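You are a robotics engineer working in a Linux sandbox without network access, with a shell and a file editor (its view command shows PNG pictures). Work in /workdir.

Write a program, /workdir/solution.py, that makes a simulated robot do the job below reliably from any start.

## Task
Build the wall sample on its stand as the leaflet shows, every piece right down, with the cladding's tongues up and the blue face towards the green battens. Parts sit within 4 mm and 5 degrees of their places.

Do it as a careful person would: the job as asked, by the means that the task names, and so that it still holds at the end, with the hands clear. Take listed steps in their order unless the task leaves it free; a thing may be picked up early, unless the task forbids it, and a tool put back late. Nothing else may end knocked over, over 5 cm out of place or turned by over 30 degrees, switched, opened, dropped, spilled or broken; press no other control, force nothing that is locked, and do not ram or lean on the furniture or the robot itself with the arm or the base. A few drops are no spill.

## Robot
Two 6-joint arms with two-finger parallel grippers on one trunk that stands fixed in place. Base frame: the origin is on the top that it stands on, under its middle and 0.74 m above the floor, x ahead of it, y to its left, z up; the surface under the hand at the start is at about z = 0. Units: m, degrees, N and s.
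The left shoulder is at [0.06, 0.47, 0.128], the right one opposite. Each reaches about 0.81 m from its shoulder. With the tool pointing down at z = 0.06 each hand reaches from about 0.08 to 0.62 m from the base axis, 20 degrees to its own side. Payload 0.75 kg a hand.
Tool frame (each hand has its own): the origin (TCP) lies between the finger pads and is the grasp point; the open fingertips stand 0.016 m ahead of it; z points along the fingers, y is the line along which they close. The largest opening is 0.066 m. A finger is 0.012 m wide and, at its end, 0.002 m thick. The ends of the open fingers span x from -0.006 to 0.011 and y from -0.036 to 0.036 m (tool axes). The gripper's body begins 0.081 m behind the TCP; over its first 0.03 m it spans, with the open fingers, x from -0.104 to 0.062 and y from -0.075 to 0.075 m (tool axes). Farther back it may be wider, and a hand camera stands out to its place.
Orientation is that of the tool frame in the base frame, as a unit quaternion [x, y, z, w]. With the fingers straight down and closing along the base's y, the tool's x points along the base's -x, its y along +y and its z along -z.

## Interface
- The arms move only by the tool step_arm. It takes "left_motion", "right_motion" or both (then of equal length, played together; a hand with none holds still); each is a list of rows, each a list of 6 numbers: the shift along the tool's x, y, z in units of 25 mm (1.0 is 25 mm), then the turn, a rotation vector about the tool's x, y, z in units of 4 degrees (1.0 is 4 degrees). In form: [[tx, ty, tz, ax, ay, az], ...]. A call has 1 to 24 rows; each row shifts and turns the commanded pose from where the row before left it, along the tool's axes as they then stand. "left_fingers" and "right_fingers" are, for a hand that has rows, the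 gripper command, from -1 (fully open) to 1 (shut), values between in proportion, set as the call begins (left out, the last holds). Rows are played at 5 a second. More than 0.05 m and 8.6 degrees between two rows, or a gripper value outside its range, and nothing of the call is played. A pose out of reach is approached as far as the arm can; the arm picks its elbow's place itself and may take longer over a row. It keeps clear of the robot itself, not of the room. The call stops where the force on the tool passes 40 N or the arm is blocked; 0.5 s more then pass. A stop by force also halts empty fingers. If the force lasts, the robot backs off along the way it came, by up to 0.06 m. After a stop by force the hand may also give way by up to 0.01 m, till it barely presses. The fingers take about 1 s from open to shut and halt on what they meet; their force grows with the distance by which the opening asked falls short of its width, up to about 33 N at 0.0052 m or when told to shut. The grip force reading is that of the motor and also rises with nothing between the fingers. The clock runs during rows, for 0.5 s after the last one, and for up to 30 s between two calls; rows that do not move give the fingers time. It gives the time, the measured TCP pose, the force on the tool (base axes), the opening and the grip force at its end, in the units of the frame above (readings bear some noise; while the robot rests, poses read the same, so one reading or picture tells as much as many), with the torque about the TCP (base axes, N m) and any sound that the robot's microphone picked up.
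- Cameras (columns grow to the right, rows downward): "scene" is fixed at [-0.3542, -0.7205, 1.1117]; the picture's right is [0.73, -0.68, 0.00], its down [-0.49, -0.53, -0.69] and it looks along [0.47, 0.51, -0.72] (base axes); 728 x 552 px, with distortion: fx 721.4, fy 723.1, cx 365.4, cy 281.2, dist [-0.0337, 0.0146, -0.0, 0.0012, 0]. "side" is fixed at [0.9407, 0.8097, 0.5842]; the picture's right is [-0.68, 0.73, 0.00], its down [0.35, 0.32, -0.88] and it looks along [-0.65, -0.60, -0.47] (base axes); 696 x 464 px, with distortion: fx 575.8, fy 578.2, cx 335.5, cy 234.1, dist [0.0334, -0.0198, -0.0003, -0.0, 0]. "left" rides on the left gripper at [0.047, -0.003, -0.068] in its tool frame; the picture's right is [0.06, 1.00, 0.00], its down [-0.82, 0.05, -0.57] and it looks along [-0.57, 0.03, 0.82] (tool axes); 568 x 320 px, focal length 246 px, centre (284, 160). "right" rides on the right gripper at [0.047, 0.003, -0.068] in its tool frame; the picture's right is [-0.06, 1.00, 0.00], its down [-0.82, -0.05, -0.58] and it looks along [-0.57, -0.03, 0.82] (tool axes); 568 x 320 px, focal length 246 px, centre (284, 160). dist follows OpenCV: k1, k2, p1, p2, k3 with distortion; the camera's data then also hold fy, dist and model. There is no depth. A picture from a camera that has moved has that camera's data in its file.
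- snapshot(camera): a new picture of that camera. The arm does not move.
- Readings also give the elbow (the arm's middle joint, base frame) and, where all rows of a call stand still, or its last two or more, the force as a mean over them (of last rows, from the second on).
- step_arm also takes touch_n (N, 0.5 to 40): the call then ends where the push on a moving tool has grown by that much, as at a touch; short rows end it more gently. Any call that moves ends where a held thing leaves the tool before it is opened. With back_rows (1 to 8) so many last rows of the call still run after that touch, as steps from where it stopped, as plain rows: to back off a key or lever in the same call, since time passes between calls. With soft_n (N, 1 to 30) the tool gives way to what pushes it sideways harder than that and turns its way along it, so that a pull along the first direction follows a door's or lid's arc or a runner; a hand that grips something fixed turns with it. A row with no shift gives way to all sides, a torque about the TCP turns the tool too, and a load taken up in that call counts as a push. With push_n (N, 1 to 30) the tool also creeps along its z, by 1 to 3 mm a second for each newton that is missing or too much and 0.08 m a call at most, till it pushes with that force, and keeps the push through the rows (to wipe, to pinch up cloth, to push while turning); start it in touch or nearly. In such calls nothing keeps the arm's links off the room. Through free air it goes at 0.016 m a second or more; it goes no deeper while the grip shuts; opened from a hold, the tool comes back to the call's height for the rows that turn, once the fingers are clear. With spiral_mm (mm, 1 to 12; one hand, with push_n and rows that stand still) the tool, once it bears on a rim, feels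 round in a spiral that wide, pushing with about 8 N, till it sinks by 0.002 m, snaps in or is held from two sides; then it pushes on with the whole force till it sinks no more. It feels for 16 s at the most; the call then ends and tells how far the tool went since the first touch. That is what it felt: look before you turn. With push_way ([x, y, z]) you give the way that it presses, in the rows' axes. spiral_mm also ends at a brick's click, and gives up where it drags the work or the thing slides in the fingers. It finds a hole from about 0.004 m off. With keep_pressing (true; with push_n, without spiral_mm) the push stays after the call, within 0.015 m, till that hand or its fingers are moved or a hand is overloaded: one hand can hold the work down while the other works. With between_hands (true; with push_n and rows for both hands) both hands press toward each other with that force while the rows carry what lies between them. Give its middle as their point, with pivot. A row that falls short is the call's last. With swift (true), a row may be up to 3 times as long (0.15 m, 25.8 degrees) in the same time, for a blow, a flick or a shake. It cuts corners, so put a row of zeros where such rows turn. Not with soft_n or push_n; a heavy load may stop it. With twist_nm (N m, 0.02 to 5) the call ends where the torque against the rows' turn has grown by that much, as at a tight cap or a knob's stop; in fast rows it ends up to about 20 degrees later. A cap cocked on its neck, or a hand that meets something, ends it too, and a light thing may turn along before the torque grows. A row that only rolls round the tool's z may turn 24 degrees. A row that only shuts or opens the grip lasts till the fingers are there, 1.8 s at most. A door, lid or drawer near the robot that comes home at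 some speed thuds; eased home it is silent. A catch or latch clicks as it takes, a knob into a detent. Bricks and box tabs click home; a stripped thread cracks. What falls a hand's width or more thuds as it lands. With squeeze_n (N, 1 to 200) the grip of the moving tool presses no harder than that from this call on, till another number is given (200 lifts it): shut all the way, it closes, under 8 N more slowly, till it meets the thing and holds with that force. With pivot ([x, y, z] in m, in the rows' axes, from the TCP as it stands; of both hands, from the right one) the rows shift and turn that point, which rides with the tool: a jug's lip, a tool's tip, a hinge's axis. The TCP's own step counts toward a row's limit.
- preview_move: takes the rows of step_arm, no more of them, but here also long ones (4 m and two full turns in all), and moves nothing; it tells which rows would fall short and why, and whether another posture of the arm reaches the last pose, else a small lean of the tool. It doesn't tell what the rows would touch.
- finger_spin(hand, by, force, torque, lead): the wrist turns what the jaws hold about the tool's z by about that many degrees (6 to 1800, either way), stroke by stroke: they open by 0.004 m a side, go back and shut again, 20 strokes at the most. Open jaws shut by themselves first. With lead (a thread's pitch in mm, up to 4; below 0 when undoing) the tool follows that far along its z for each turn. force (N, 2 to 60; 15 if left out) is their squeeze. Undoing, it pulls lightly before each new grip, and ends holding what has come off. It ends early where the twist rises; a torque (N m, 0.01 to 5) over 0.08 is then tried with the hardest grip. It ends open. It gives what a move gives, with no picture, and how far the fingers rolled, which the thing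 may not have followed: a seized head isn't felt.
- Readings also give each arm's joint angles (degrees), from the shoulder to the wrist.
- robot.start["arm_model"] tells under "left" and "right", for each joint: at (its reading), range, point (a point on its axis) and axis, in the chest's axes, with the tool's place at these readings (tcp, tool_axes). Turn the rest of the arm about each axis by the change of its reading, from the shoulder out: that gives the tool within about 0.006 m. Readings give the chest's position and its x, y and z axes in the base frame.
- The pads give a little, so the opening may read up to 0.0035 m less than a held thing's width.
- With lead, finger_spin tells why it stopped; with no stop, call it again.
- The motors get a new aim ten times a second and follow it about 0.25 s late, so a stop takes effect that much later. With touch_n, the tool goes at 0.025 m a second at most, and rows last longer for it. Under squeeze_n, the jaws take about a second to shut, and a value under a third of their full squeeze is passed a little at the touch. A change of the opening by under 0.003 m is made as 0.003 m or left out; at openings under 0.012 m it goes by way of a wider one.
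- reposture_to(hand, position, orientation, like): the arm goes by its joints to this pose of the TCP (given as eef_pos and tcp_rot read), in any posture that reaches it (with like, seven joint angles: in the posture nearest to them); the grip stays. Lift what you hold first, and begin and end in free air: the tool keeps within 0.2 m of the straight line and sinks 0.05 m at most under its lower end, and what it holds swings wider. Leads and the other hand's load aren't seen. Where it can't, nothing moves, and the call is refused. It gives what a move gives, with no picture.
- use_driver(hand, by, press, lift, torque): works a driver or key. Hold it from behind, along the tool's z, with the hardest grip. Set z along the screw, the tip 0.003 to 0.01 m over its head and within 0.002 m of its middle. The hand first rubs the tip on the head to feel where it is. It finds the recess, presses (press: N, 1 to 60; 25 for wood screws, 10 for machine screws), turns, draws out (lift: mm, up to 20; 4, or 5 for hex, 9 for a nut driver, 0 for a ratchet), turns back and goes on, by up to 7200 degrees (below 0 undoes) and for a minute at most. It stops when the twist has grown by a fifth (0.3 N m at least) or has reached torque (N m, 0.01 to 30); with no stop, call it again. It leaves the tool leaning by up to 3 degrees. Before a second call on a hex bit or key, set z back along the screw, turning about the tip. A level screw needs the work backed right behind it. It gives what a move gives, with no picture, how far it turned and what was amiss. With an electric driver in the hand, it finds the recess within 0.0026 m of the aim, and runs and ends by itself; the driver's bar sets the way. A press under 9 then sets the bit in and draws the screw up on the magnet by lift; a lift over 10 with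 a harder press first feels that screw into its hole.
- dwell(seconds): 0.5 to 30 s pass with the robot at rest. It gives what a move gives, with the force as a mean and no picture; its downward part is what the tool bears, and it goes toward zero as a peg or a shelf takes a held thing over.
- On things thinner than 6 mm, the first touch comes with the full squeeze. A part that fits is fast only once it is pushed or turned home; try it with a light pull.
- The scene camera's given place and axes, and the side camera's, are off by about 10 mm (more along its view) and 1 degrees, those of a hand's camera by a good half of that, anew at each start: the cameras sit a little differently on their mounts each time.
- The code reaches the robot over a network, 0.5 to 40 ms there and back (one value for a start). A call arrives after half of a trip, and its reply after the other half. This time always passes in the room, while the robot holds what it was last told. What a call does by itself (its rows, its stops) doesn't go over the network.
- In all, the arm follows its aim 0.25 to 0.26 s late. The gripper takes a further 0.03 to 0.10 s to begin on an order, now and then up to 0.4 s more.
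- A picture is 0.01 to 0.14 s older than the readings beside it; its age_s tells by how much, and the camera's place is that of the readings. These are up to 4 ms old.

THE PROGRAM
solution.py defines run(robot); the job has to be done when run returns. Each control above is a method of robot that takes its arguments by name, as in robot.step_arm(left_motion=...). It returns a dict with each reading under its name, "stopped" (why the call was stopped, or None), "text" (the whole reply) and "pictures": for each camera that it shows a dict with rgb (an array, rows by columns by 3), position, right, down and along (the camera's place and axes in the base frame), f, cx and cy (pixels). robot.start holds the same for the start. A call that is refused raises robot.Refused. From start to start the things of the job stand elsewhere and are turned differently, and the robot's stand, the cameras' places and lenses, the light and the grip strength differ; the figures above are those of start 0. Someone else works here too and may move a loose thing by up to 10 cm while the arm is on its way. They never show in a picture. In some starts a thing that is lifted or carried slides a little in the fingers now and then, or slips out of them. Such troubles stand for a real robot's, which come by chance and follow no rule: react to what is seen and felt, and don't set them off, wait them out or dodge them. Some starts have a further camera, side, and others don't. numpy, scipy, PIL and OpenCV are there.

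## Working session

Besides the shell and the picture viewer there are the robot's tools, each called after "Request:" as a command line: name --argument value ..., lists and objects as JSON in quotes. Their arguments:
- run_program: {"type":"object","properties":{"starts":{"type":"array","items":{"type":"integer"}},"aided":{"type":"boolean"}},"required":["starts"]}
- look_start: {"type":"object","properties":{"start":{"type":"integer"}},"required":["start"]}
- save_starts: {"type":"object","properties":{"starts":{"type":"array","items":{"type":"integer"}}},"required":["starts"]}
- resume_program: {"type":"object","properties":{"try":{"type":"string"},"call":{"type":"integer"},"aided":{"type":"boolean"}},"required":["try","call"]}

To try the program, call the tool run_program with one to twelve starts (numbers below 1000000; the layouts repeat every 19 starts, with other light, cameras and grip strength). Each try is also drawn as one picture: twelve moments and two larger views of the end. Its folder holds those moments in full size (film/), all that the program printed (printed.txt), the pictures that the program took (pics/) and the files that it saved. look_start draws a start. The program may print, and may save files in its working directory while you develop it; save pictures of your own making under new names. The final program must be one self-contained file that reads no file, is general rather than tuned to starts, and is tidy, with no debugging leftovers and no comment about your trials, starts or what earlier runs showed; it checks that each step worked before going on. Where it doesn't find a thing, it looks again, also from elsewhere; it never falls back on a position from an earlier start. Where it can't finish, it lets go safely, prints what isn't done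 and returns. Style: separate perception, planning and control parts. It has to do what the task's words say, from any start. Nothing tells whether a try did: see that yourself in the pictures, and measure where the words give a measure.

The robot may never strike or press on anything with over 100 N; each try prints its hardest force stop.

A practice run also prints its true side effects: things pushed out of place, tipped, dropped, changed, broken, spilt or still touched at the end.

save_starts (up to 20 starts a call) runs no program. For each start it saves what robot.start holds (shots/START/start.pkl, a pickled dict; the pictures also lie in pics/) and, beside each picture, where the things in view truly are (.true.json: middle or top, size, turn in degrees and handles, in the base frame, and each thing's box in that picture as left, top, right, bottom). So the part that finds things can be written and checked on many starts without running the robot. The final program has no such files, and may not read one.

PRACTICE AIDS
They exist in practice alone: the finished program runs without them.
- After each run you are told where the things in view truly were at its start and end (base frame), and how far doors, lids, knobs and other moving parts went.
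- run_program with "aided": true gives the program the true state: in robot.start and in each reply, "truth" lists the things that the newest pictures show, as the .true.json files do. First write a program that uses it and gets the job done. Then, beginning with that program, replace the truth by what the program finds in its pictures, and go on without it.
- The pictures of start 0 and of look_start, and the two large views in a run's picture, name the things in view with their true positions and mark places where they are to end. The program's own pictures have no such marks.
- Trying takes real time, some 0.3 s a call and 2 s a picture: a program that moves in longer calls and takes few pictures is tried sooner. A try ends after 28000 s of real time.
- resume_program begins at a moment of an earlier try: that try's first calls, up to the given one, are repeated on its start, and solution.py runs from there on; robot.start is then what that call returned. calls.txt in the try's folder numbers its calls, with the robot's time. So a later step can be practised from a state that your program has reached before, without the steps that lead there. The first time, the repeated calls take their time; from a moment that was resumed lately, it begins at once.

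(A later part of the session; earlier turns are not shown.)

Request:
run_program --starts '[16,3,9]' --aided true

```text
start 16: the program ran to its end; ended at 151 s after 117 calls; force stops 0; side effects: none; picture: runs/015_start16/film.png
truly, at the start (base frame, m): sample stand middle [0.196, -0.022, 0.079], turned -76.0 degrees; plasterboard piece middle [0.285, 0.22, 0.066], turned -90.0 degrees; strand board piece middle [0.285, 0.28, 0.085], turned -90.0 degrees; fibre board piece middle [0.285, 0.16, 0.092], turned -90.0 degrees; treated batten middle [0.175, 0.327, 0.079], turned 4.0 degrees; tenoned stud middle [0.105, -0.272, 0.074], turned 51.0 degrees; treated batten middle [0.42, 0.33, 0.079], turned -19.0 degrees; tenoned stud middle [0.473, -0.072, 0.074], turned 9.0 degrees; insulation block middle [0.304, -0.319, 0.06], turned -82.0 degrees; top plate middle [0.279, -0.455, 0.015], turned 147.0 degrees; cladding board middle [0.249, -0.195, 0.023], turned -97.0 degrees; cladding board middle [0.24, -0.251, 0.023], turned -96.0 degrees; cladding board middle [0.411, -0.271, 0.023], turned -167.0 degrees; leaflet middle [0.651, -0.159, 0.133], turned -91.0 degrees
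truly, at the end (base frame, m): sample stand middle [0.196, -0.022, 0.079], turned -76.0 degrees; plasterboard piece middle [0.285, 0.22, 0.066], turned -90.0 degrees; strand board piece middle [0.285, 0.28, 0.085], turned -90.0 degrees; fibre board piece middle [0.285, 0.16, 0.092], turned -90.0 degrees; treated batten middle [0.175, 0.327, 0.079], turned 4.0 degrees; tenoned stud middle [0.105, -0.272, 0.074], turned 51.0 degrees; treated batten middle [0.42, 0.33, 0.079], turned -19.0 degrees; tenoned stud middle [0.473, -0.072, 0.074], turned 9.0 degrees; insulation block middle [0.304, -0.319, 0.06], turned -82.0 degrees; top plate middle [0.279, -0.455, 0.015], turned 147.0 degrees; cladding board middle [0.249, -0.195, 0.023], turned -97.0 degrees; cladding board middle [0.24, -0.251, 0.023], turned -96.0 degrees; cladding board middle [0.411, -0.271, 0.023], turned -167.0 degrees; leaflet middle [0.651, -0.159, 0.133], turned -91.0 degrees
115 143.93437314033508 t: 151.3
left_eef_pos: [0.2833, 0.3263, 0.2765]
left_tcp_rot: [0.125, 0.989, -0.015, 0.074]
left_force: [-3.4, 4.4, -5.7]
left_mean force: [-4.02, 3.79, -5.9]
left_wrist_torque: [-0.15, -0.02, -0.02]
left_gripper_width: 0.066
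left_grip_force: 0.0
left_joint angles: [34.5, -22.5, 0.0, 103.7, -2.3, 90.5, 19.7]
left_elbow: [0.011, 0.5039, 0.4281]
right_eef_pos: [0.3363, -0.294, 0.2742]
right_tcp_rot: [0.032, 0.997, -0.005, 0.072]
right_force: [-3.5, -1.2, -5.0]
right_mean force: [-3.22, -0.82, -5.18]
right_wrist_torque: [0.01, -0.11, -0.12]
right_gripper_width: 0.066
right_grip_force: 0.2
right_joint angles: [35.8, -9.7, 0.0, 92.4, -5.5, 91.1, 39.0]
right_elbow: [0.067, -0.4651, 0.434]
left joints allow a turn about the tool's z of: [190.0, -150.0]
right joints allow a turn about the tool's z of: [130.0, -210.0]
chest position: [0.0002, -0.0, 0.1282]
chest axes: [[1.0, 0.0, 0.0], [0.0, 1.0, 0.0], [0.0, 0.0, 1.0]]

start 3: the program ran to its end; ended at 153 s after 117 calls; force stops 0; side effects: none; picture: runs/015_start3/film.png
truly, at the start (base frame, m): sample stand middle [0.242, 0.025, 0.079], turned -93.0 degrees; plasterboard piece middle [0.285, 0.27, 0.066], turned -90.0 degrees; strand board piece middle [0.285, 0.33, 0.085], turned -90.0 degrees; fibre board piece middle [0.285, 0.21, 0.092], turned -90.0 degrees; treated batten middle [0.338, 0.477, 0.028], turned 90.0 degrees; tenoned stud middle [0.427, -0.184, 0.074], turned 90.0 degrees; treated batten middle [0.476, 0.257, 0.079], turned 22.0 degrees; tenoned stud middle [0.392, -0.276, 0.074], turned -118.0 degrees; insulation block middle [0.518, -0.423, 0.06], turned 142.0 degrees; top plate middle [0.269, -0.328, 0.015], turned 31.0 degrees; cladding board middle [0.259, -0.156, 0.023], turned -61.0 degrees; cladding board middle [0.074, -0.245, 0.023], turned -51.0 degrees; cladding board middle [0.401, -0.044, 0.023], turned 171.0 degrees; leaflet middle [0.618, 0.052, 0.133], turned -88.0 degrees
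truly, at the end (base frame, m): sample stand middle [0.242, 0.025, 0.079], turned -93.0 degrees; plasterboard piece middle [0.285, 0.27, 0.066], turned -90.0 degrees; strand board piece middle [0.285, 0.33, 0.085], turned -90.0 degrees; fibre board piece middle [0.285, 0.21, 0.092], turned -90.0 degrees; treated batten middle [0.338, 0.477, 0.028], turned 90.0 degrees; tenoned stud middle [0.427, -0.184, 0.074], turned 90.0 degrees; treated batten middle [0.476, 0.257, 0.079], turned 22.0 degrees; tenoned stud middle [0.392, -0.276, 0.074], turned -118.0 degrees; insulation block middle [0.518, -0.423, 0.06], turned 142.0 degrees; top plate middle [0.269, -0.328, 0.015], turned 31.0 degrees; cladding board middle [0.259, -0.156, 0.023], turned -61.0 degrees; cladding board middle [0.074, -0.245, 0.023], turned -51.0 degrees; cladding board middle [0.401, -0.044, 0.023], turned 171.0 degrees; leaflet middle [0.618, 0.052, 0.133], turned -88.0 degrees
115 152.48505067825317 t: 153.2
left_eef_pos: [0.2801, 0.2062, 0.2788]
left_tcp_rot: [0.192, 0.972, -0.027, 0.136]
left_force: [-4.1, 6.9, -6.2]
left_mean force: [-4.39, 6.23, -6.18]
left_wrist_torque: [-0.08, -0.07, 0.05]
left_gripper_width: 0.066
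left_grip_force: 0.1
left_joint angles: [55.1, -11.5, 0.0, 94.4, -8.6, 83.7, 32.7]
left_elbow: [0.0591, 0.4711, 0.4341]
right_eef_pos: [0.3289, -0.3148, 0.2805]
right_tcp_rot: [0.158, 0.983, -0.009, 0.09]
right_force: [-4.5, -2.8, -6.6]
right_mean force: [-4.05, -3.18, -6.62]
right_wrist_torque: [0.14, -0.03, -0.09]
right_gripper_width: 0.066
right_grip_force: 0.0
right_joint angles: [35.2, -13.2, 0.0, 94.9, -8.0, 91.6, 52.7]
right_elbow: [0.0511, -0.4759, 0.4341]
left joints allow a turn about the tool's z of: [200.0, -140.0]
right joints allow a turn about the tool's z of: [120.0, -220.0]
chest position: [0.0001, -0.0, 0.1281]
chest axes: [[1.0, 0.0, 0.0], [0.0, 1.0, 0.0], [0.0, 0.0, 1.0]]

start 9: the program ran to its end; ended at 152 s after 117 calls; force stops 0; side effects: none; picture: runs/015_start9/film.png
truly, at the start (base frame, m): sample stand middle [0.253, 0.017, 0.079], turned -81.0 degrees; plasterboard piece middle [0.285, 0.27, 0.066], turned -90.0 degrees; strand board piece middle [0.285, 0.33, 0.085], turned -90.0 degrees; fibre board piece middle [0.285, 0.21, 0.092], turned -90.0 degrees; treated batten middle [0.301, 0.528, 0.079], turned -13.0 degrees; tenoned stud middle [0.491, 0.044, 0.074], turned 16.0 degrees; treated batten middle [0.51, 0.223, 0.079], turned -79.0 degrees; tenoned stud middle [0.143, -0.295, 0.074], turned 121.0 degrees; insulation block middle [0.359, -0.45, 0.06], turned -32.0 degrees; top plate middle [0.445, -0.196, 0.015], turned -66.0 degrees; cladding board middle [0.249, -0.16, 0.023], turned -104.0 degrees; cladding board middle [0.435, -0.316, 0.023], turned 81.0 degrees; cladding board middle [0.213, -0.488, 0.023], turned -14.0 degrees; leaflet middle [0.662, 0.029, 0.133], turned -90.0 degrees
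truly, at the end (base frame, m): sample stand middle [0.253, 0.017, 0.079], turned -81.0 degrees; plasterboard piece middle [0.285, 0.27, 0.066], turned -90.0 degrees; strand board piece middle [0.285, 0.33, 0.085], turned -90.0 degrees; fibre board piece middle [0.285, 0.21, 0.092], turned -90.0 degrees; treated batten middle [0.301, 0.528, 0.079], turned -13.0 degrees; tenoned stud middle [0.491, 0.044, 0.074], turned 16.0 degrees; treated batten middle [0.51, 0.223, 0.079], turned -79.0 degrees; tenoned stud middle [0.143, -0.295, 0.074], turned 121.0 degrees; insulation block middle [0.359, -0.45, 0.06], turned -32.0 degrees; top plate middle [0.445, -0.196, 0.015], turned -66.0 degrees; cladding board middle [0.249, -0.16, 0.023], turned -104.0 degrees; cladding board middle [0.435, -0.316, 0.023], turned 81.0 degrees; cladding board middle [0.213, -0.488, 0.023], turned -14.0 degrees; leaflet middle [0.662, 0.029, 0.133], turned -90.0 degrees
115 149.35172581672668 t: 151.6
left_eef_pos: [0.3398, 0.2128, 0.2758]
left_tcp_rot: [0.393, 0.918, -0.025, 0.048]
left_force: [-6.4, 5.7, -6.9]
left_mean force: [-7.51, 5.69, -6.33]
left_wrist_torque: [-0.02, -0.14, 0.01]
left_gripper_width: 0.066
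left_grip_force: 0.0
left_joint angles: [42.1, 0.5, 0.0, 80.4, 1.0, 92.9, -4.4]
left_elbow: [0.106, 0.4281, 0.4269]
right_eef_pos: [0.3452, -0.3301, 0.2801]
right_tcp_rot: [-0.391, 0.911, 0.061, 0.119]
right_force: [-6.1, -1.7, -5.7]
right_mean force: [-6.03, -1.85, -5.77]
right_wrist_torque: [0.02, -0.15, 0.08]
right_gripper_width: 0.066
right_grip_force: 0.0
right_joint angles: [21.5, -16.3, 0.0, 98.7, 7.4, 84.1, -24.8]
right_elbow: [0.0349, -0.4799, 0.4331]
left joints allow a turn about the tool's z of: [170.0, -180.0]
right joints allow a turn about the tool's z of: [200.0, -150.0]
chest position: [-0.0001, -0.0001, 0.128]
chest axes: [[1.0, 0.0, 0.0], [0.0, 1.0, 0.0], [0.0, 0.0, 1.0]]
```

```bash
cd /workdir; ls; wc -l src/*.py dev/*.py
```

```text
build.py
dev
pics
runs
shots
solution.py
src
start0
tmp
   242 src/10_geometry.py
   152 src/20_things.py
   139 src/30_belief.py
   211 src/35_edges.py
   117 src/40_search.py
   210 src/45_scene.py
   253 src/50_plan.py
   115 src/55_route.py
    58 src/57_view.py
   111 src/60_control.py
   217 src/65_skills.py
   156 src/70_job.py
    52 dev/collect.py
    28 dev/data.py
    27 dev/kin0.py
    46 dev/kin1.py
    60 dev/mock.py
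    39 dev/off.py
     9 dev/rec.py
    35 dev/shape.py
  1981 dev/sol.py
    15 dev/st.py
   130 dev/vis0.py
    28 dev/x_ctl.py
    22 dev/x_survey.py
    85 dev/x_trace.py
  4538 total
```

```bash
cd /workdir; cat src/00* src/10_geometry.py src/20_things.py src/30_belief.py
```

```text
"""Builds the wall sample on its stand, using both arms and their hand cameras.

The file has five parts:
  models      poses, boxes, the shapes of the things and the arms' kinematics
  perception  finds the things by colour, then tracks their edges and calibrates the arms on them
  planning    grasps, regrasps on the table, viewpoints and collision-free routes
  control     moves the soft joints to where they are wanted
  job         the leaflet's steps, each one checked before the next
Lengths are in metres and angles in radians; tables of dimensions are in millimetres and degrees.
"""
from contextlib import suppress
from copy import copy
from dataclasses import dataclass, replace
from functools import cache

import cv2
import numpy as np
from scipy.ndimage import maximum_filter
from scipy.spatial.transform import Rotation

MM = 1e-3
DEG = np.pi / 180
X, Y, Z = 0, 1, 2


# ======================================================================================
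# Models
# ======================================================================================

def shift(offset):
    """Poses that only translate; like turn(), it takes whole arrays."""
    offset = np.asarray(offset, float)
    pose = np.tile(np.eye(4), offset.shape[:-1] + (1, 1))
    pose[..., :3, 3] = offset
    return pose


def turn(axis, angle):
    angle = np.asarray(angle, float)
    i, j = (axis + 1) % 3, (axis + 2) % 3
    pose = np.tile(np.eye(4), angle.shape + (1, 1))
    pose[..., i, i] = pose[..., j, j] = np.cos(angle)
    pose[..., j, i] = np.sin(angle)
    pose[..., i, j] = -np.sin(angle)
    return pose


def raised(height):
    return shift(np.multiply.outer(height, [0, 0, 1]))


def inverse(pose):
    result = np.zeros_like(pose)
    result[..., :3, :3] = pose[..., :3, :3].swapaxes(-1, -2)
    result[..., :3, 3:] = -result[..., :3, :3] @ pose[..., :3, 3:]
    result[..., 3, 3] = 1
    return result


def transform(pose, points):
    return points @ pose[..., :3, :3].swapaxes(-1, -2) + pose[..., None, :3, 3]


def pose_of(vector):
    """The pose of six numbers: a translation, then a rotation vector."""
    pose = shift(vector[:3])
    pose[:3, :3] = cv2.Rodrigues(np.array(vector[3:], float))[0]
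    return pose


def vector_of(pose):
    return np.r_[pose[:3, 3], Rotation.from_matrix(pose[:3, :3]).as_rotvec()]


def adjoint(pose):
    """Turns a small motion in the axes of pose into a twist about the base origin."""
    rotation = pose[:3, :3]
    return np.block([[rotation, np.cross(pose[:3, 3], rotation.T).T], [np.zeros((3, 3)), rotation]])


def norm(vectors):
    return np.linalg.norm(vectors, axis=-1)


def spread(mm, degrees):
    """Standard deviations of a pose, along and about its three axes."""
    return np.r_[np.broadcast_to(mm, 3) * MM, np.broadcast_to(degrees, 3) * DEG]




@dataclass
class Boxes:
    """Oriented boxes: poses (..., n, 4, 4) of their middles and half sizes (n, 3)."""
    poses: np.ndarray
    halves: np.ndarray

    @staticmethod
    def of(*limits):
        """From rows of (x0, x1, y0, y1, z0, z1) in millimetres."""
        limits = np.reshape(limits, (-1, 3, 2)) * MM
        return Boxes(shift(limits.mean(2)), np.abs(limits[..., 1] - limits[..., 0]) / 2)

    @staticmethod
    def join(groups):
        return Boxes(np.concatenate([g.poses for g in groups], -3), np.concatenate([g.halves for g in groups]))

    def __getitem__(self, which):
        return Boxes(self.poses[..., which, :, :], self.halves[which])

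    def at(self, pose):
        return Boxes(pose[..., None, :, :] @ self.poses, self.halves)

    def grown(self, margin):
        return Boxes(self.poses, self.halves + margin)

    def corners(self):
        return transform(self.poses, CORNERS * self.halves[:, None])

    def bottom(self):
        depth = (np.abs(self.poses[..., 2, :3]) * self.halves).sum(-1)
        return (self.poses[..., 2, 3] - depth).min(-1)

    def top(self):
        return self.corners()[..., 2].max((-1, -2))

    def edges(self):
        pairs = [(a, b) for a in range(8) for b in range(a) if bin(a ^ b).count("1") == 1]
        return self.corners()[:, pairs].reshape(-1, 2, 3)

    def local(self, points):
        """Coordinates (3, boxes, points) of points in the axes of each box."""
        to_local = inverse(self.poses).swapaxes(0, 1)[:3]
        return to_local[..., :3] @ points.T + to_local[..., 3:]

    def distance(self, points):
        """Signed distance of each point from the nearest box, taken along that box's axes."""
        return (np.abs(self.local(points)) - self.halves.T[..., None]).max(0).min(0)

    def hide(self, eye, points):
        """Which points the boxes hide from the eye."""
        start = self.local(points)
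        ray = self.local(eye[None]) - start + 1e-12
        middle, reach = -start / ray, self.halves.T[..., None] / np.abs(ray)
        enter, leave = (middle - reach).max(0), (middle + reach).min(0)
        return ((leave > np.maximum(enter, 0)) & (enter < 1)).any(0)

    def gap(self, others, enough=0.06):
        """Least separation from the other boxes (negative in overlap), for each leading index."""
        mine = self.poses.reshape(-1, len(self.halves), 4, 4)
        outside = np.maximum(np.abs(others.local(mine[..., :3, 3].reshape(-1, 3))) - others.halves.T[..., None], 0)
        rough = np.square(outside).sum(0).reshape(len(others.halves), len(mine), len(self.halves))
        other, case, box = np.nonzero(rough < (norm(self.halves) + enough) ** 2)
        gaps = separation(inverse(others.poses)[other] @ mine[case, box], others.halves[other], self.halves[box])
        least = np.full(len(mine), enough)
        np.minimum.at(least, case, gaps)
        return least.reshape(self.poses.shape[:-3])


def separation(poses, half_a, half_b):
    """Separating-axis distance between boxes at the origin and boxes at poses."""
    rotation, offset = poses[:, :3, :3], poses[:, :3, 3]
    size = np.abs(rotation)
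    face_a = np.abs(offset) - half_a - (size * half_b[:, None]).sum(2)
    face_b = np.abs((rotation * offset[..., None]).sum(1)) - half_b - (size * half_a[..., None]).sum(1)
    i, j = [1, 2, 0], [2, 0, 1]
    across = (np.abs(offset[:, j, None] * rotation[:, i] - offset[:, i, None] * rotation[:, j])
              - half_a[:, i, None] * size[:, j] - half_a[:, j, None] * size[:, i]
              - half_b[:, None, i] * size[:, :, j] - half_b[:, None, j] * size[:, :, i])
    across = (across - 1e-6) / np.sqrt(np.maximum(1 - size ** 2, 1e-12))
    return np.maximum(np.maximum(face_a, face_b).max(1), across.max((1, 2)))


# ---- The arms ------------------------------------------------------------------------

HANDS = ("left", "right")
ELBOW = np.array([0.06, 0, 0.3])
FOREARM, WRIST_TO_TCP = 0.3, 0.2
FULL_OPENING = 0.066
JOINT_RANGE = np.array([[-62, 76], [-85, 68], [22, 165], [-150, 150], [15, 121], [-166, 166]]) * DEG

ARM_FOOT = Boxes.of((-100, 100, -100, 100, -128, -104), (-210, -60, -60, 60, -128, -70), (-70, 70, -70, 70, -104, 35))
UPPER_ARM = Boxes.of((-28, 28, -45, 45, 40, 270), (-28, 90, -45, 45, 270, 330))
LOWER_ARM = Boxes.of((-32, 32, -38, 38, -25, 262))
PALM = Boxes.of((-25, 25, -75, 75, -100, -72), (25, 62, -11, 11, -92, -69), (-110, -25, -27, 27, -138, -88),
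                (-35, 35, -35, 35, -230, -100))
FINGER = ((-7, 10, 4.5, 6, 16), (-10, 11, 7.5, -2, 6), (-14, 14, 11, -10, -2), (-18, 18, 15, -21, -10),
          (-22, 22, 19, -32, -21), (-25, 25, 22, -50, -32), (-29, 29, 26, -72, -50))
MAST = Boxes.of((-55, 48, -48, 48, 0, 90), (-120, 25, -30, 30, 90, 330), (-260, -25, -90, 90, 330, 900))


def finger_boxes(opening):
    half = opening / 2 / MM
    return Boxes.of(*[(x0, x1, side * half, side * (half + thick), z0, z1)
                      for x0, x1, thick, z0, z1 in FINGER for side in (-1, 1)])


def hand_boxes(opening):
    return Boxes.join([finger_boxes(opening), PALM])


def link_frames(shoulder, q):
    """Frames after each joint, the last one moved on to the TCP, for joint angles (..., 6)."""
    waist = shift(shoulder) @ turn(Z, q[..., 0])
    upper = waist @ turn(Y, q[..., 1])
    elbow = upper @ shift(ELBOW) @ turn(Y, q[..., 2])
    lower = elbow @ turn(Z, q[..., 3])
    wrist = lower @ raised(FOREARM) @ turn(Y, q[..., 4])
    return waist, upper, elbow, lower, wrist, wrist @ turn(Z, q[..., 5]) @ raised(WRIST_TO_TCP)


def joint_angles(shoulder, tool):
    """Inverse kinematics, elbow up; a pose out of reach gives an elbow outside JOINT_RANGE."""
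    wrist = tool[..., :3, 3] - WRIST_TO_TCP * tool[..., :3, 2] - shoulder
    upper, crook = norm(ELBOW), np.arctan2(ELBOW[0], ELBOW[2])
    bend = np.arccos(np.clip((norm(wrist) ** 2 - upper ** 2 - FOREARM ** 2) / (2 * upper * FOREARM), -1, 1))
    lean = (np.arctan2(norm(wrist[..., :2]), wrist[..., 2])
            - np.arctan2(FOREARM * np.sin(bend), upper + FOREARM * np.cos(bend)))
    waist = np.arctan2(wrist[..., 1], wrist[..., 0])
    rest = turn(Y, -lean - bend) @ turn(Z, -waist) @ tool
    return np.stack([waist, lean - crook, bend + crook, np.arctan2(rest[..., 1, 2], rest[..., 0, 2]),
                     np.arccos(np.clip(rest[..., 2, 2], -1, 1)), np.arctan2(rest[..., 2, 1], -rest[..., 2, 0])], -1)


def mirrored(hand, q):
    """The posture of this hand that mirrors a posture of the right one."""
    return q * [-1, 1, 1, -1, 1, -1] if hand == "left" else q


def read_pose(reply, hand):
    pose = shift(reply[f"{hand}_eef_pos"])
    pose[:3, :3] = Rotation.from_quat(reply[f"{hand}_tcp_rot"]).as_matrix()
    return pose


def camera_pose(picture):
    pose = shift(picture["position"])
    pose[:3, :3] = Rotation.from_matrix(np.c_[picture["right"], picture["down"], picture["along"]]).as_matrix()
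    return pose


# ---- The things ----------------------------------------------------------------------
# Each kind is drawn upright, with the origin in the middle of its underside.

TABLE, DARK, WHITE, PINE, CEDAR, WOOL, GREEN, BROWN, BLUE = range(9)

HALF_TURN = turn(Z, np.pi)
UPRIGHT = np.eye(4)
ON_FACE = [turn(Y, np.pi / 2), turn(Y, -np.pi / 2)]
ON_SIDE = [turn(X, np.pi / 2), turn(X, -np.pi / 2)]
UPSIDE_DOWN = turn(X, np.pi)


def outline(x0, x1, y0, y1, z):
    ring = np.array([(x0, y0, z), (x1, y0, z), (x1, y1, z), (x0, y1, z)]) * MM
    return np.stack([ring, np.roll(ring, 1, 0)], 1)


def prism(half_profile, half_length):
    """The edges of a bar along y, from one half of its (x, z) profile."""
    profile = np.r_[half_profile, np.multiply(half_profile, [-1, 1])[::-1]]
    near, far = (np.insert(profile, Y, y, 1) * MM for y in (-half_length, half_length))
    return np.concatenate([np.stack(pair, 1) for pair in ((near, far), (near, np.roll(near, 1, 0)), (far, np.roll(far, 1, 0)))])


class Kind:
    """The shape of a thing, with what the cameras and the fingers can use of it.

    colours  one for each box
    marks    outlines of slots and holes
    rests    the ways it can lie on the table
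    grips    (closing axis, width, points between the pads)
    twins    the turns about its middle that leave it as it was
    bulk     further boxes that take up room but have no edges to go by
    core     for a chamfered thing, boxes that lie inside it; its marks are then all of its edges
    """

    def __init__(self, name, boxes, colours, marks=(), rests=(UPRIGHT,), grips=(), twins=(UPRIGHT, HALF_TURN), bulk=(), core=None):
        self.name, self.boxes, self.colours, self.grips = name, boxes, np.array(colours), grips
        self.solid = Boxes.join([boxes, Boxes.of(*bulk)])
        self.height, self.volume = boxes.top(), 8 * boxes.halves.prod(1).sum()
        self.middle = boxes.poses[0, :3, 3] * [0, 0, 1]
        self.twins = [shift(self.middle) @ twin @ shift(-self.middle) for twin in twins]
        self.rests = [self.laid(rest) for rest in rests]
        self.core = core or boxes
        edges = np.concatenate(marks if core else [boxes.edges(), *marks])
        self.edges = edges[np.unique(np.c_[edges.sum(1), np.abs(edges[:, 0] - edges[:, 1])].round(5),
                                     axis=0, return_index=True)[1]]
        spots = np.array([np.roll([side, a, b], axis) for axis in (X, Y, Z) for side in (-1, 1)
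                          for a in (-0.6, 0, 0.6) for b in (-0.6, 0, 0.6)])
        self.skin = transform(boxes.poses, spots * (boxes.halves[:, None] + 0.5 * MM)).reshape(-1, 3)
        self.skin_colours = np.repeat(colours, len(spots))

    def laid(self, rotation):
        """The pose with this rotation that rests on z = 0 with its middle over the origin."""
        pose = rotation @ shift(-self.middle)
        return raised(-self.solid.at(pose).bottom()) @ pose

    def same(self, a, b):
        return any(np.allclose(a @ twin, b, atol=1e-4) for twin in self.twins)

    def centre(self, pose):
        return transform(pose, self.middle[None])[..., 0, :]

    def footing(self, pose):
        """A level frame under the thing's middle, at the height of its lowest corner."""
        return shift([*self.centre(pose)[:2], self.boxes.at(pose).bottom()])

    def lookalikes(self, pose):
        """Poses that could be taken for this one: rolled over, turned end for end or slid along its length."""
        length = self.boxes.halves[0].argmax()
        ups = np.array([(rest @ twin)[2, :3] for rest in self.rests for twin in self.twins])
        moves = [turn(length, np.pi / 2), turn(length, -np.pi / 2), turn(length, np.pi), turn(np.abs(pose[2, :3]).argmax(), np.pi),
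                 shift(np.eye(3)[length] * 0.015), shift(np.eye(3)[length] * -0.015)]
        found = [pose]
        for other in pose @ shift(self.middle) @ moves @ shift(-self.middle):
            other = raised(self.boxes.at(pose).bottom() - self.boxes.at(other).bottom()) @ other
            if (ups @ other[2, :3]).max() > 0.7 and not any(self.same(other, earlier) for earlier in found):
                found.append(other)
        return found[1:]

    def propped(self, pose):
        """Poses of a lying thing with one end or both on something low."""
        across = np.cross([0, 0, 1], pose[:3, self.boxes.halves[0].argmax()])
        for angle, lift in ((12, 0), (-12, 0), (25, 0), (-25, 0), (0, 30)) if norm(across) > 0.9 else ((0, 20),):
            tipped = shift(self.centre(pose)) @ pose_of(np.r_[0, 0, 0, across * angle * DEG]) @ shift(-self.centre(pose)) @ pose
            yield raised(lift * MM - self.boxes.at(tipped).bottom()) @ tipped

    def levelled(self, pose):
        """The nearest pose in which the thing lies flat on the table, and the angle by which it differs."""
        up = pose[2, :3]
        axis = np.sign(up) * (np.arange(3) == np.abs(up).argmax())
        angle = np.arccos(min(axis @ up, 1))
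        rotation = shift(-pose[:3, 3]) @ pose @ pose_of(np.r_[0, 0, 0, np.cross(axis, up) / np.sinc(angle / np.pi)])
        return shift(self.centre(pose) * [1, 1, 0]) @ self.laid(rotation), angle


def block(x, y, z0, z1):
    return -x / 2, x / 2, -y / 2, y / 2, z0, z1


def sheet_grips(thickness, height):
    return [(X, thickness, [(0, y, height - depth) for y in (0, -18, 18) for depth in (22, 14, 7)])]


ALL_TWINS = (UPRIGHT, HALF_TURN, UPSIDE_DOWN, HALF_TURN @ UPSIDE_DOWN)
SHEET_RESTS = (UPRIGHT, ON_SIDE[0], ON_FACE[0])

PLASTER = Kind("plasterboard", Boxes.of(block(12.5, 152, 0, 120)), [WHITE], rests=SHEET_RESTS,
               grips=sheet_grips(12.5, 120), twins=ALL_TWINS)
STRAND = Kind("strand board", Boxes.of(block(15, 152, 0, 157)), [PINE], rests=SHEET_RESTS,
              grips=sheet_grips(15, 157), twins=ALL_TWINS)
FIBRE = Kind("fibre board", Boxes.of((-11, 0, -76, 76, 0, 172), (0, 11, -76, 76, 0, 172)), [BROWN, BLUE],
             rests=(UPRIGHT, ON_SIDE[0], *ON_FACE), grips=sheet_grips(22, 172), twins=(UPRIGHT, UPSIDE_DOWN))
CLADDING = Kind("cladding board", Boxes.of(block(19, 152, 0, 40), block(6, 152, 40, 46)), [CEDAR, CEDAR],
                marks=[prism([(3.5, 6.5), (3.5, 0), (8.3, 0), (9.5, 1.2), (9.5, 38.3), (7.5, 40.3), (3, 40.3), (3, 45), (1.8, 46)], 76)],
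                core=Boxes.of(block(19, 152, 1.2, 38.3), block(15, 152, 0, 40.3), block(6, 152, 40, 45), block(3.6, 152, 45, 46)),
                rests=(UPRIGHT, ON_FACE[0], ON_SIDE[0]),
                grips=[(X, 19, [(0, y, z) for y in (0, -20, 20, -32, 32, -48, 48) for z in (24, 33)]),
                       (Z, 46, [(x, y, 23) for y in (0, -40, 40) for x in (-10, 10)])])
BATTEN = Kind("batten", Boxes.of(block(25, 38, 0, 158)), [GREEN], rests=(UPRIGHT, ON_FACE[0], ON_SIDE[0]),
              grips=[(Y, 38, [(x, 0, z) for z in (140, 148, 154, 110) for x in (0, -6, 6)]),
                     (X, 25, [(0, 0, z) for z in (140, 148, 154, 110)])],
              twins=ALL_TWINS)
INSULATION = Kind("insulation block", Boxes.of(block(58, 60.5, 0, 118)), [WOOL], rests=(UPRIGHT, ON_FACE[0], ON_SIDE[0]),
                  grips=[(axis, width, [(0, 0, z) for z in (108, 85)]) for axis, width in ((X, 58), (Y, 60.5))],
                  twins=ALL_TWINS)
STUD = Kind("stud", Boxes.of(block(58, 45, 0, 120), block(30, 16, 120, 146)), [PINE, PINE],
            rests=(UPRIGHT, ON_FACE[0], ON_SIDE[0]),
            grips=[(Y, 16, [(0, 0, 139), (0, 0, 142)]), (X, 30, [(0, 0, 139), (0, 0, 142)]),
                   (Y, 45, [(0, 0, 105), (0, 0, 80)]), (X, 58, [(0, 0, 105), (0, 0, 80)])])
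PLATE = Kind("top plate", Boxes.of(block(58, 152, 0, 30)), [PINE],
             marks=[outline(-16, 16, 44.5 * s, 62 * s, z) for s in (-1, 1) for z in (0, 30)],
             rests=(UPRIGHT, ON_FACE[0], ON_SIDE[0]),
             grips=[(X, 58, [(0, y, 21) for y in (0, -20, 20, -45, 45)]), (Z, 30, [(0, y, 15) for y in (0, -30, 30)])],
             twins=ALL_TWINS)

STAND = Kind("stand",
             Boxes.of(block(230, 200, 0, 33.7), (-53, 5, -76, 76, 33.7, 64),
                      *[(-39, -9, 45.5 * s, 61.5 * s, 64, 80) for s in (-1, 1)],
                      *[(61.4, 87.1, 66.3 * s, 79.5 * s, 33.7, 158) for s in (-1, 1)]),
             [PINE] * 6,
             marks=[outline(x0, x1, -76.6, 76.6, 33.7) for x0, x1 in ((-90.3, -76), (-72.3, -56.5), (8.5, 31.5))]
             + [outline(34.8, 60.5, 25.1 * s, 64.2 * s, 33.7) for s in (-1, 1)], twins=(UPRIGHT,))
RACK = Kind("rack", Boxes.of(block(250, 190, 0, 24)), [DARK])
RACK_FLOOR = 6 * MM
RACK_SLOTS = [side @ shift([x * MM, 0, RACK_FLOOR]) for side in (UPRIGHT, HALF_TURN) for x in (95, 35, -25)]
RACK_POCKETS = [shift([x * MM, y * MM, RACK_FLOOR]) @ turn(Z, yaw) for x in (-90, 90) for y in (-45, 45) for yaw in (0, np.pi / 2)]
LEAFLET = Kind("leaflet", Boxes.of((-210, 210, 0, 4, 2, 299)).at(shift([0, -0.094, 0]) @ turn(X, -27 * DEG)), [WHITE],
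               twins=(UPRIGHT,), bulk=[(-208, 208, z / 2 - 86, 97 - z / 6, z - 30, z) for z in range(30, 241, 30)])
SHEETS = (FIBRE, STRAND, PLASTER)


# ======================================================================================
# Perception
# ======================================================================================

class Belief:
    """One Gaussian over everything that is uncertain: arm errors and the poses of things."""

    def __init__(self):
        self.mean, self.cov = np.zeros(0), np.zeros((0, 0))

    def add(self, sigma):
        slot = len(self.mean) + np.arange(len(sigma))
        self.mean, self.cov = np.pad(self.mean, (0, len(sigma))), np.pad(self.cov, (0, len(sigma)))
        self.fade(slot, sigma)
        return slot

    def drop(self, slot):
        """Takes back the numbers that were added last."""
        self.mean, self.cov = self.mean[:slot[0]], self.cov[:slot[0], :slot[0]]

    def fade(self, slot, sigma, keep=0.0):
        """Keeps a share of what is known of these numbers and adds new uncertainty."""
        self.mean[slot] *= keep
        self.cov[slot] *= keep
        self.cov[:, slot] *= keep
        self.cov[slot, slot] += np.square(sigma)


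class ArmModel:
    """Where an arm and its camera truly are, given the joint angles that its motors read."""

    OFFSET = np.array([1.5, 1.2, 1.2, 2.5, 2.5, 2.5]) * DEG
    DRIFT = np.array([0.07, 0.07, 0.1, 0.12, 0.12, 0.1]) * DEG
    LOAD_FLEX = np.array([0, 0.1, 0.2, 0.2, 0.2, 0.1]) * DEG
    BASE = np.array([1.5, 1.5, 1.0]) * MM
    MOUNT = spread(5, 0.7)

    def __init__(self, start, hand, belief):
        self.hand, self.belief = hand, belief
        self.shoulder = np.add(start["arm_model"][hand]["point"][1], start["chest position"])
        self.range = np.sort(mirrored(hand, JOINT_RANGE.T), 0)
        self.nominal_mount = inverse(read_pose(start, hand)) @ camera_pose(start["pictures"][hand])
        self.offset, self.drift, self.base, self.mount = map(belief.add, (self.OFFSET, self.DRIFT, self.BASE, self.MOUNT))
        self.read(start)
        self.seen_at, self.table_shade = self.q, None

    def read(self, reply):
        self.q = joint_angles(self.shoulder, read_pose(reply, self.hand))
        self.opening = reply[f"{self.hand}_gripper_width"]

    def errors(self):
        mean = self.belief.mean
        return self.shoulder + mean[self.base], mean[self.offset] + mean[self.drift]

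    def frames(self, q=None):
        shoulder, offset = self.errors()
        return link_frames(shoulder, (self.q if q is None else q) + offset)

    def pose(self, q=None):
        return self.frames(q)[-1]

    def camera_mount(self):
        return self.nominal_mount @ pose_of(self.belief.mean[self.mount])

    def solve(self, tool):
        """The joint readings at which the tool truly has this pose."""
        shoulder, offset = self.errors()
        return joint_angles(shoulder, tool) - offset

    def slack(self, q):
        """How far the nearest joint is from the end of its range."""
        return np.minimum(q - self.range[0], self.range[1] - q).min(-1)

    def links(self, q=None):
        frames = self.frames(q)
        return Boxes.join([UPPER_ARM.at(frames[1]), LOWER_ARM.at(frames[3])])

    def foot(self):
        return ARM_FOOT.at(shift(self.shoulder))

    def boxes(self, q=None):
        return Boxes.join([self.links(q), hand_boxes(self.opening).at(self.pose(q))])

    def jacobian(self, q=None):
        """The twist of the tool for a change of each uncertain number."""
        result = np.zeros((6, len(self.belief.mean)))
        axes = [adjoint(frame)[:, 3 + axis] for frame, axis in zip(self.frames(q), (Z, Y, Y, Z, Y, Z))]
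        result[:, self.offset] = result[:, self.drift] = np.transpose(axes)
        result[:3, self.base] = np.eye(3)
        return result

    def moved_to(self, q):
        """The part of the error that depends on posture fades as the posture changes."""
        keep = np.exp(-norm(q - self.seen_at) / 0.6)
        self.belief.fade(self.drift, self.DRIFT * np.sqrt(1 - keep ** 2), keep)
        self.seen_at = q

    def load_changed(self):
        self.belief.fade(self.drift, self.LOAD_FLEX, 0.5)


class Body:
    """A thing whose pose is tracked, on the table or relative to a carrier (a hand or the stand)."""

    def __init__(self, kind, belief, pose, sigma):
        self.kind, self.belief = kind, belief
        self.slot = belief.add(sigma)
        self.put(pose, sigma)

    def put(self, pose, sigma, carrier=None, pivot=None):
        """Starts afresh from this pose; sigma holds in the axes of pivot (the thing's footing if left out)."""
        pivot = self.kind.footing(pose) if pivot is None else pivot
        self.carrier = carrier
        self.pivot = pivot if carrier is None else inverse(carrier.pose()) @ pivot
        self.rest = inverse(pivot) @ pose
        self.belief.fade(self.slot, sigma)

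    def frame(self):
        local = self.pivot @ pose_of(self.belief.mean[self.slot])
        return local if self.carrier is None else self.carrier.pose() @ local

    def pose(self):
        return self.frame() @ self.rest

    def on_carrier(self):
        return inverse(self.carrier.pose()) @ self.pose()

    def boxes(self):
        return self.kind.solid.at(self.pose())

    def jacobian(self):
        result = np.zeros((6, len(self.belief.mean))) if self.carrier is None else self.carrier.jacobian()
        result[:, self.slot] = adjoint(self.frame())
        return result

    def loosen(self, sigma):
        self.belief.fade(self.slot, sigma, 1.0)

cat: 'src/00*': No such file or directory
```

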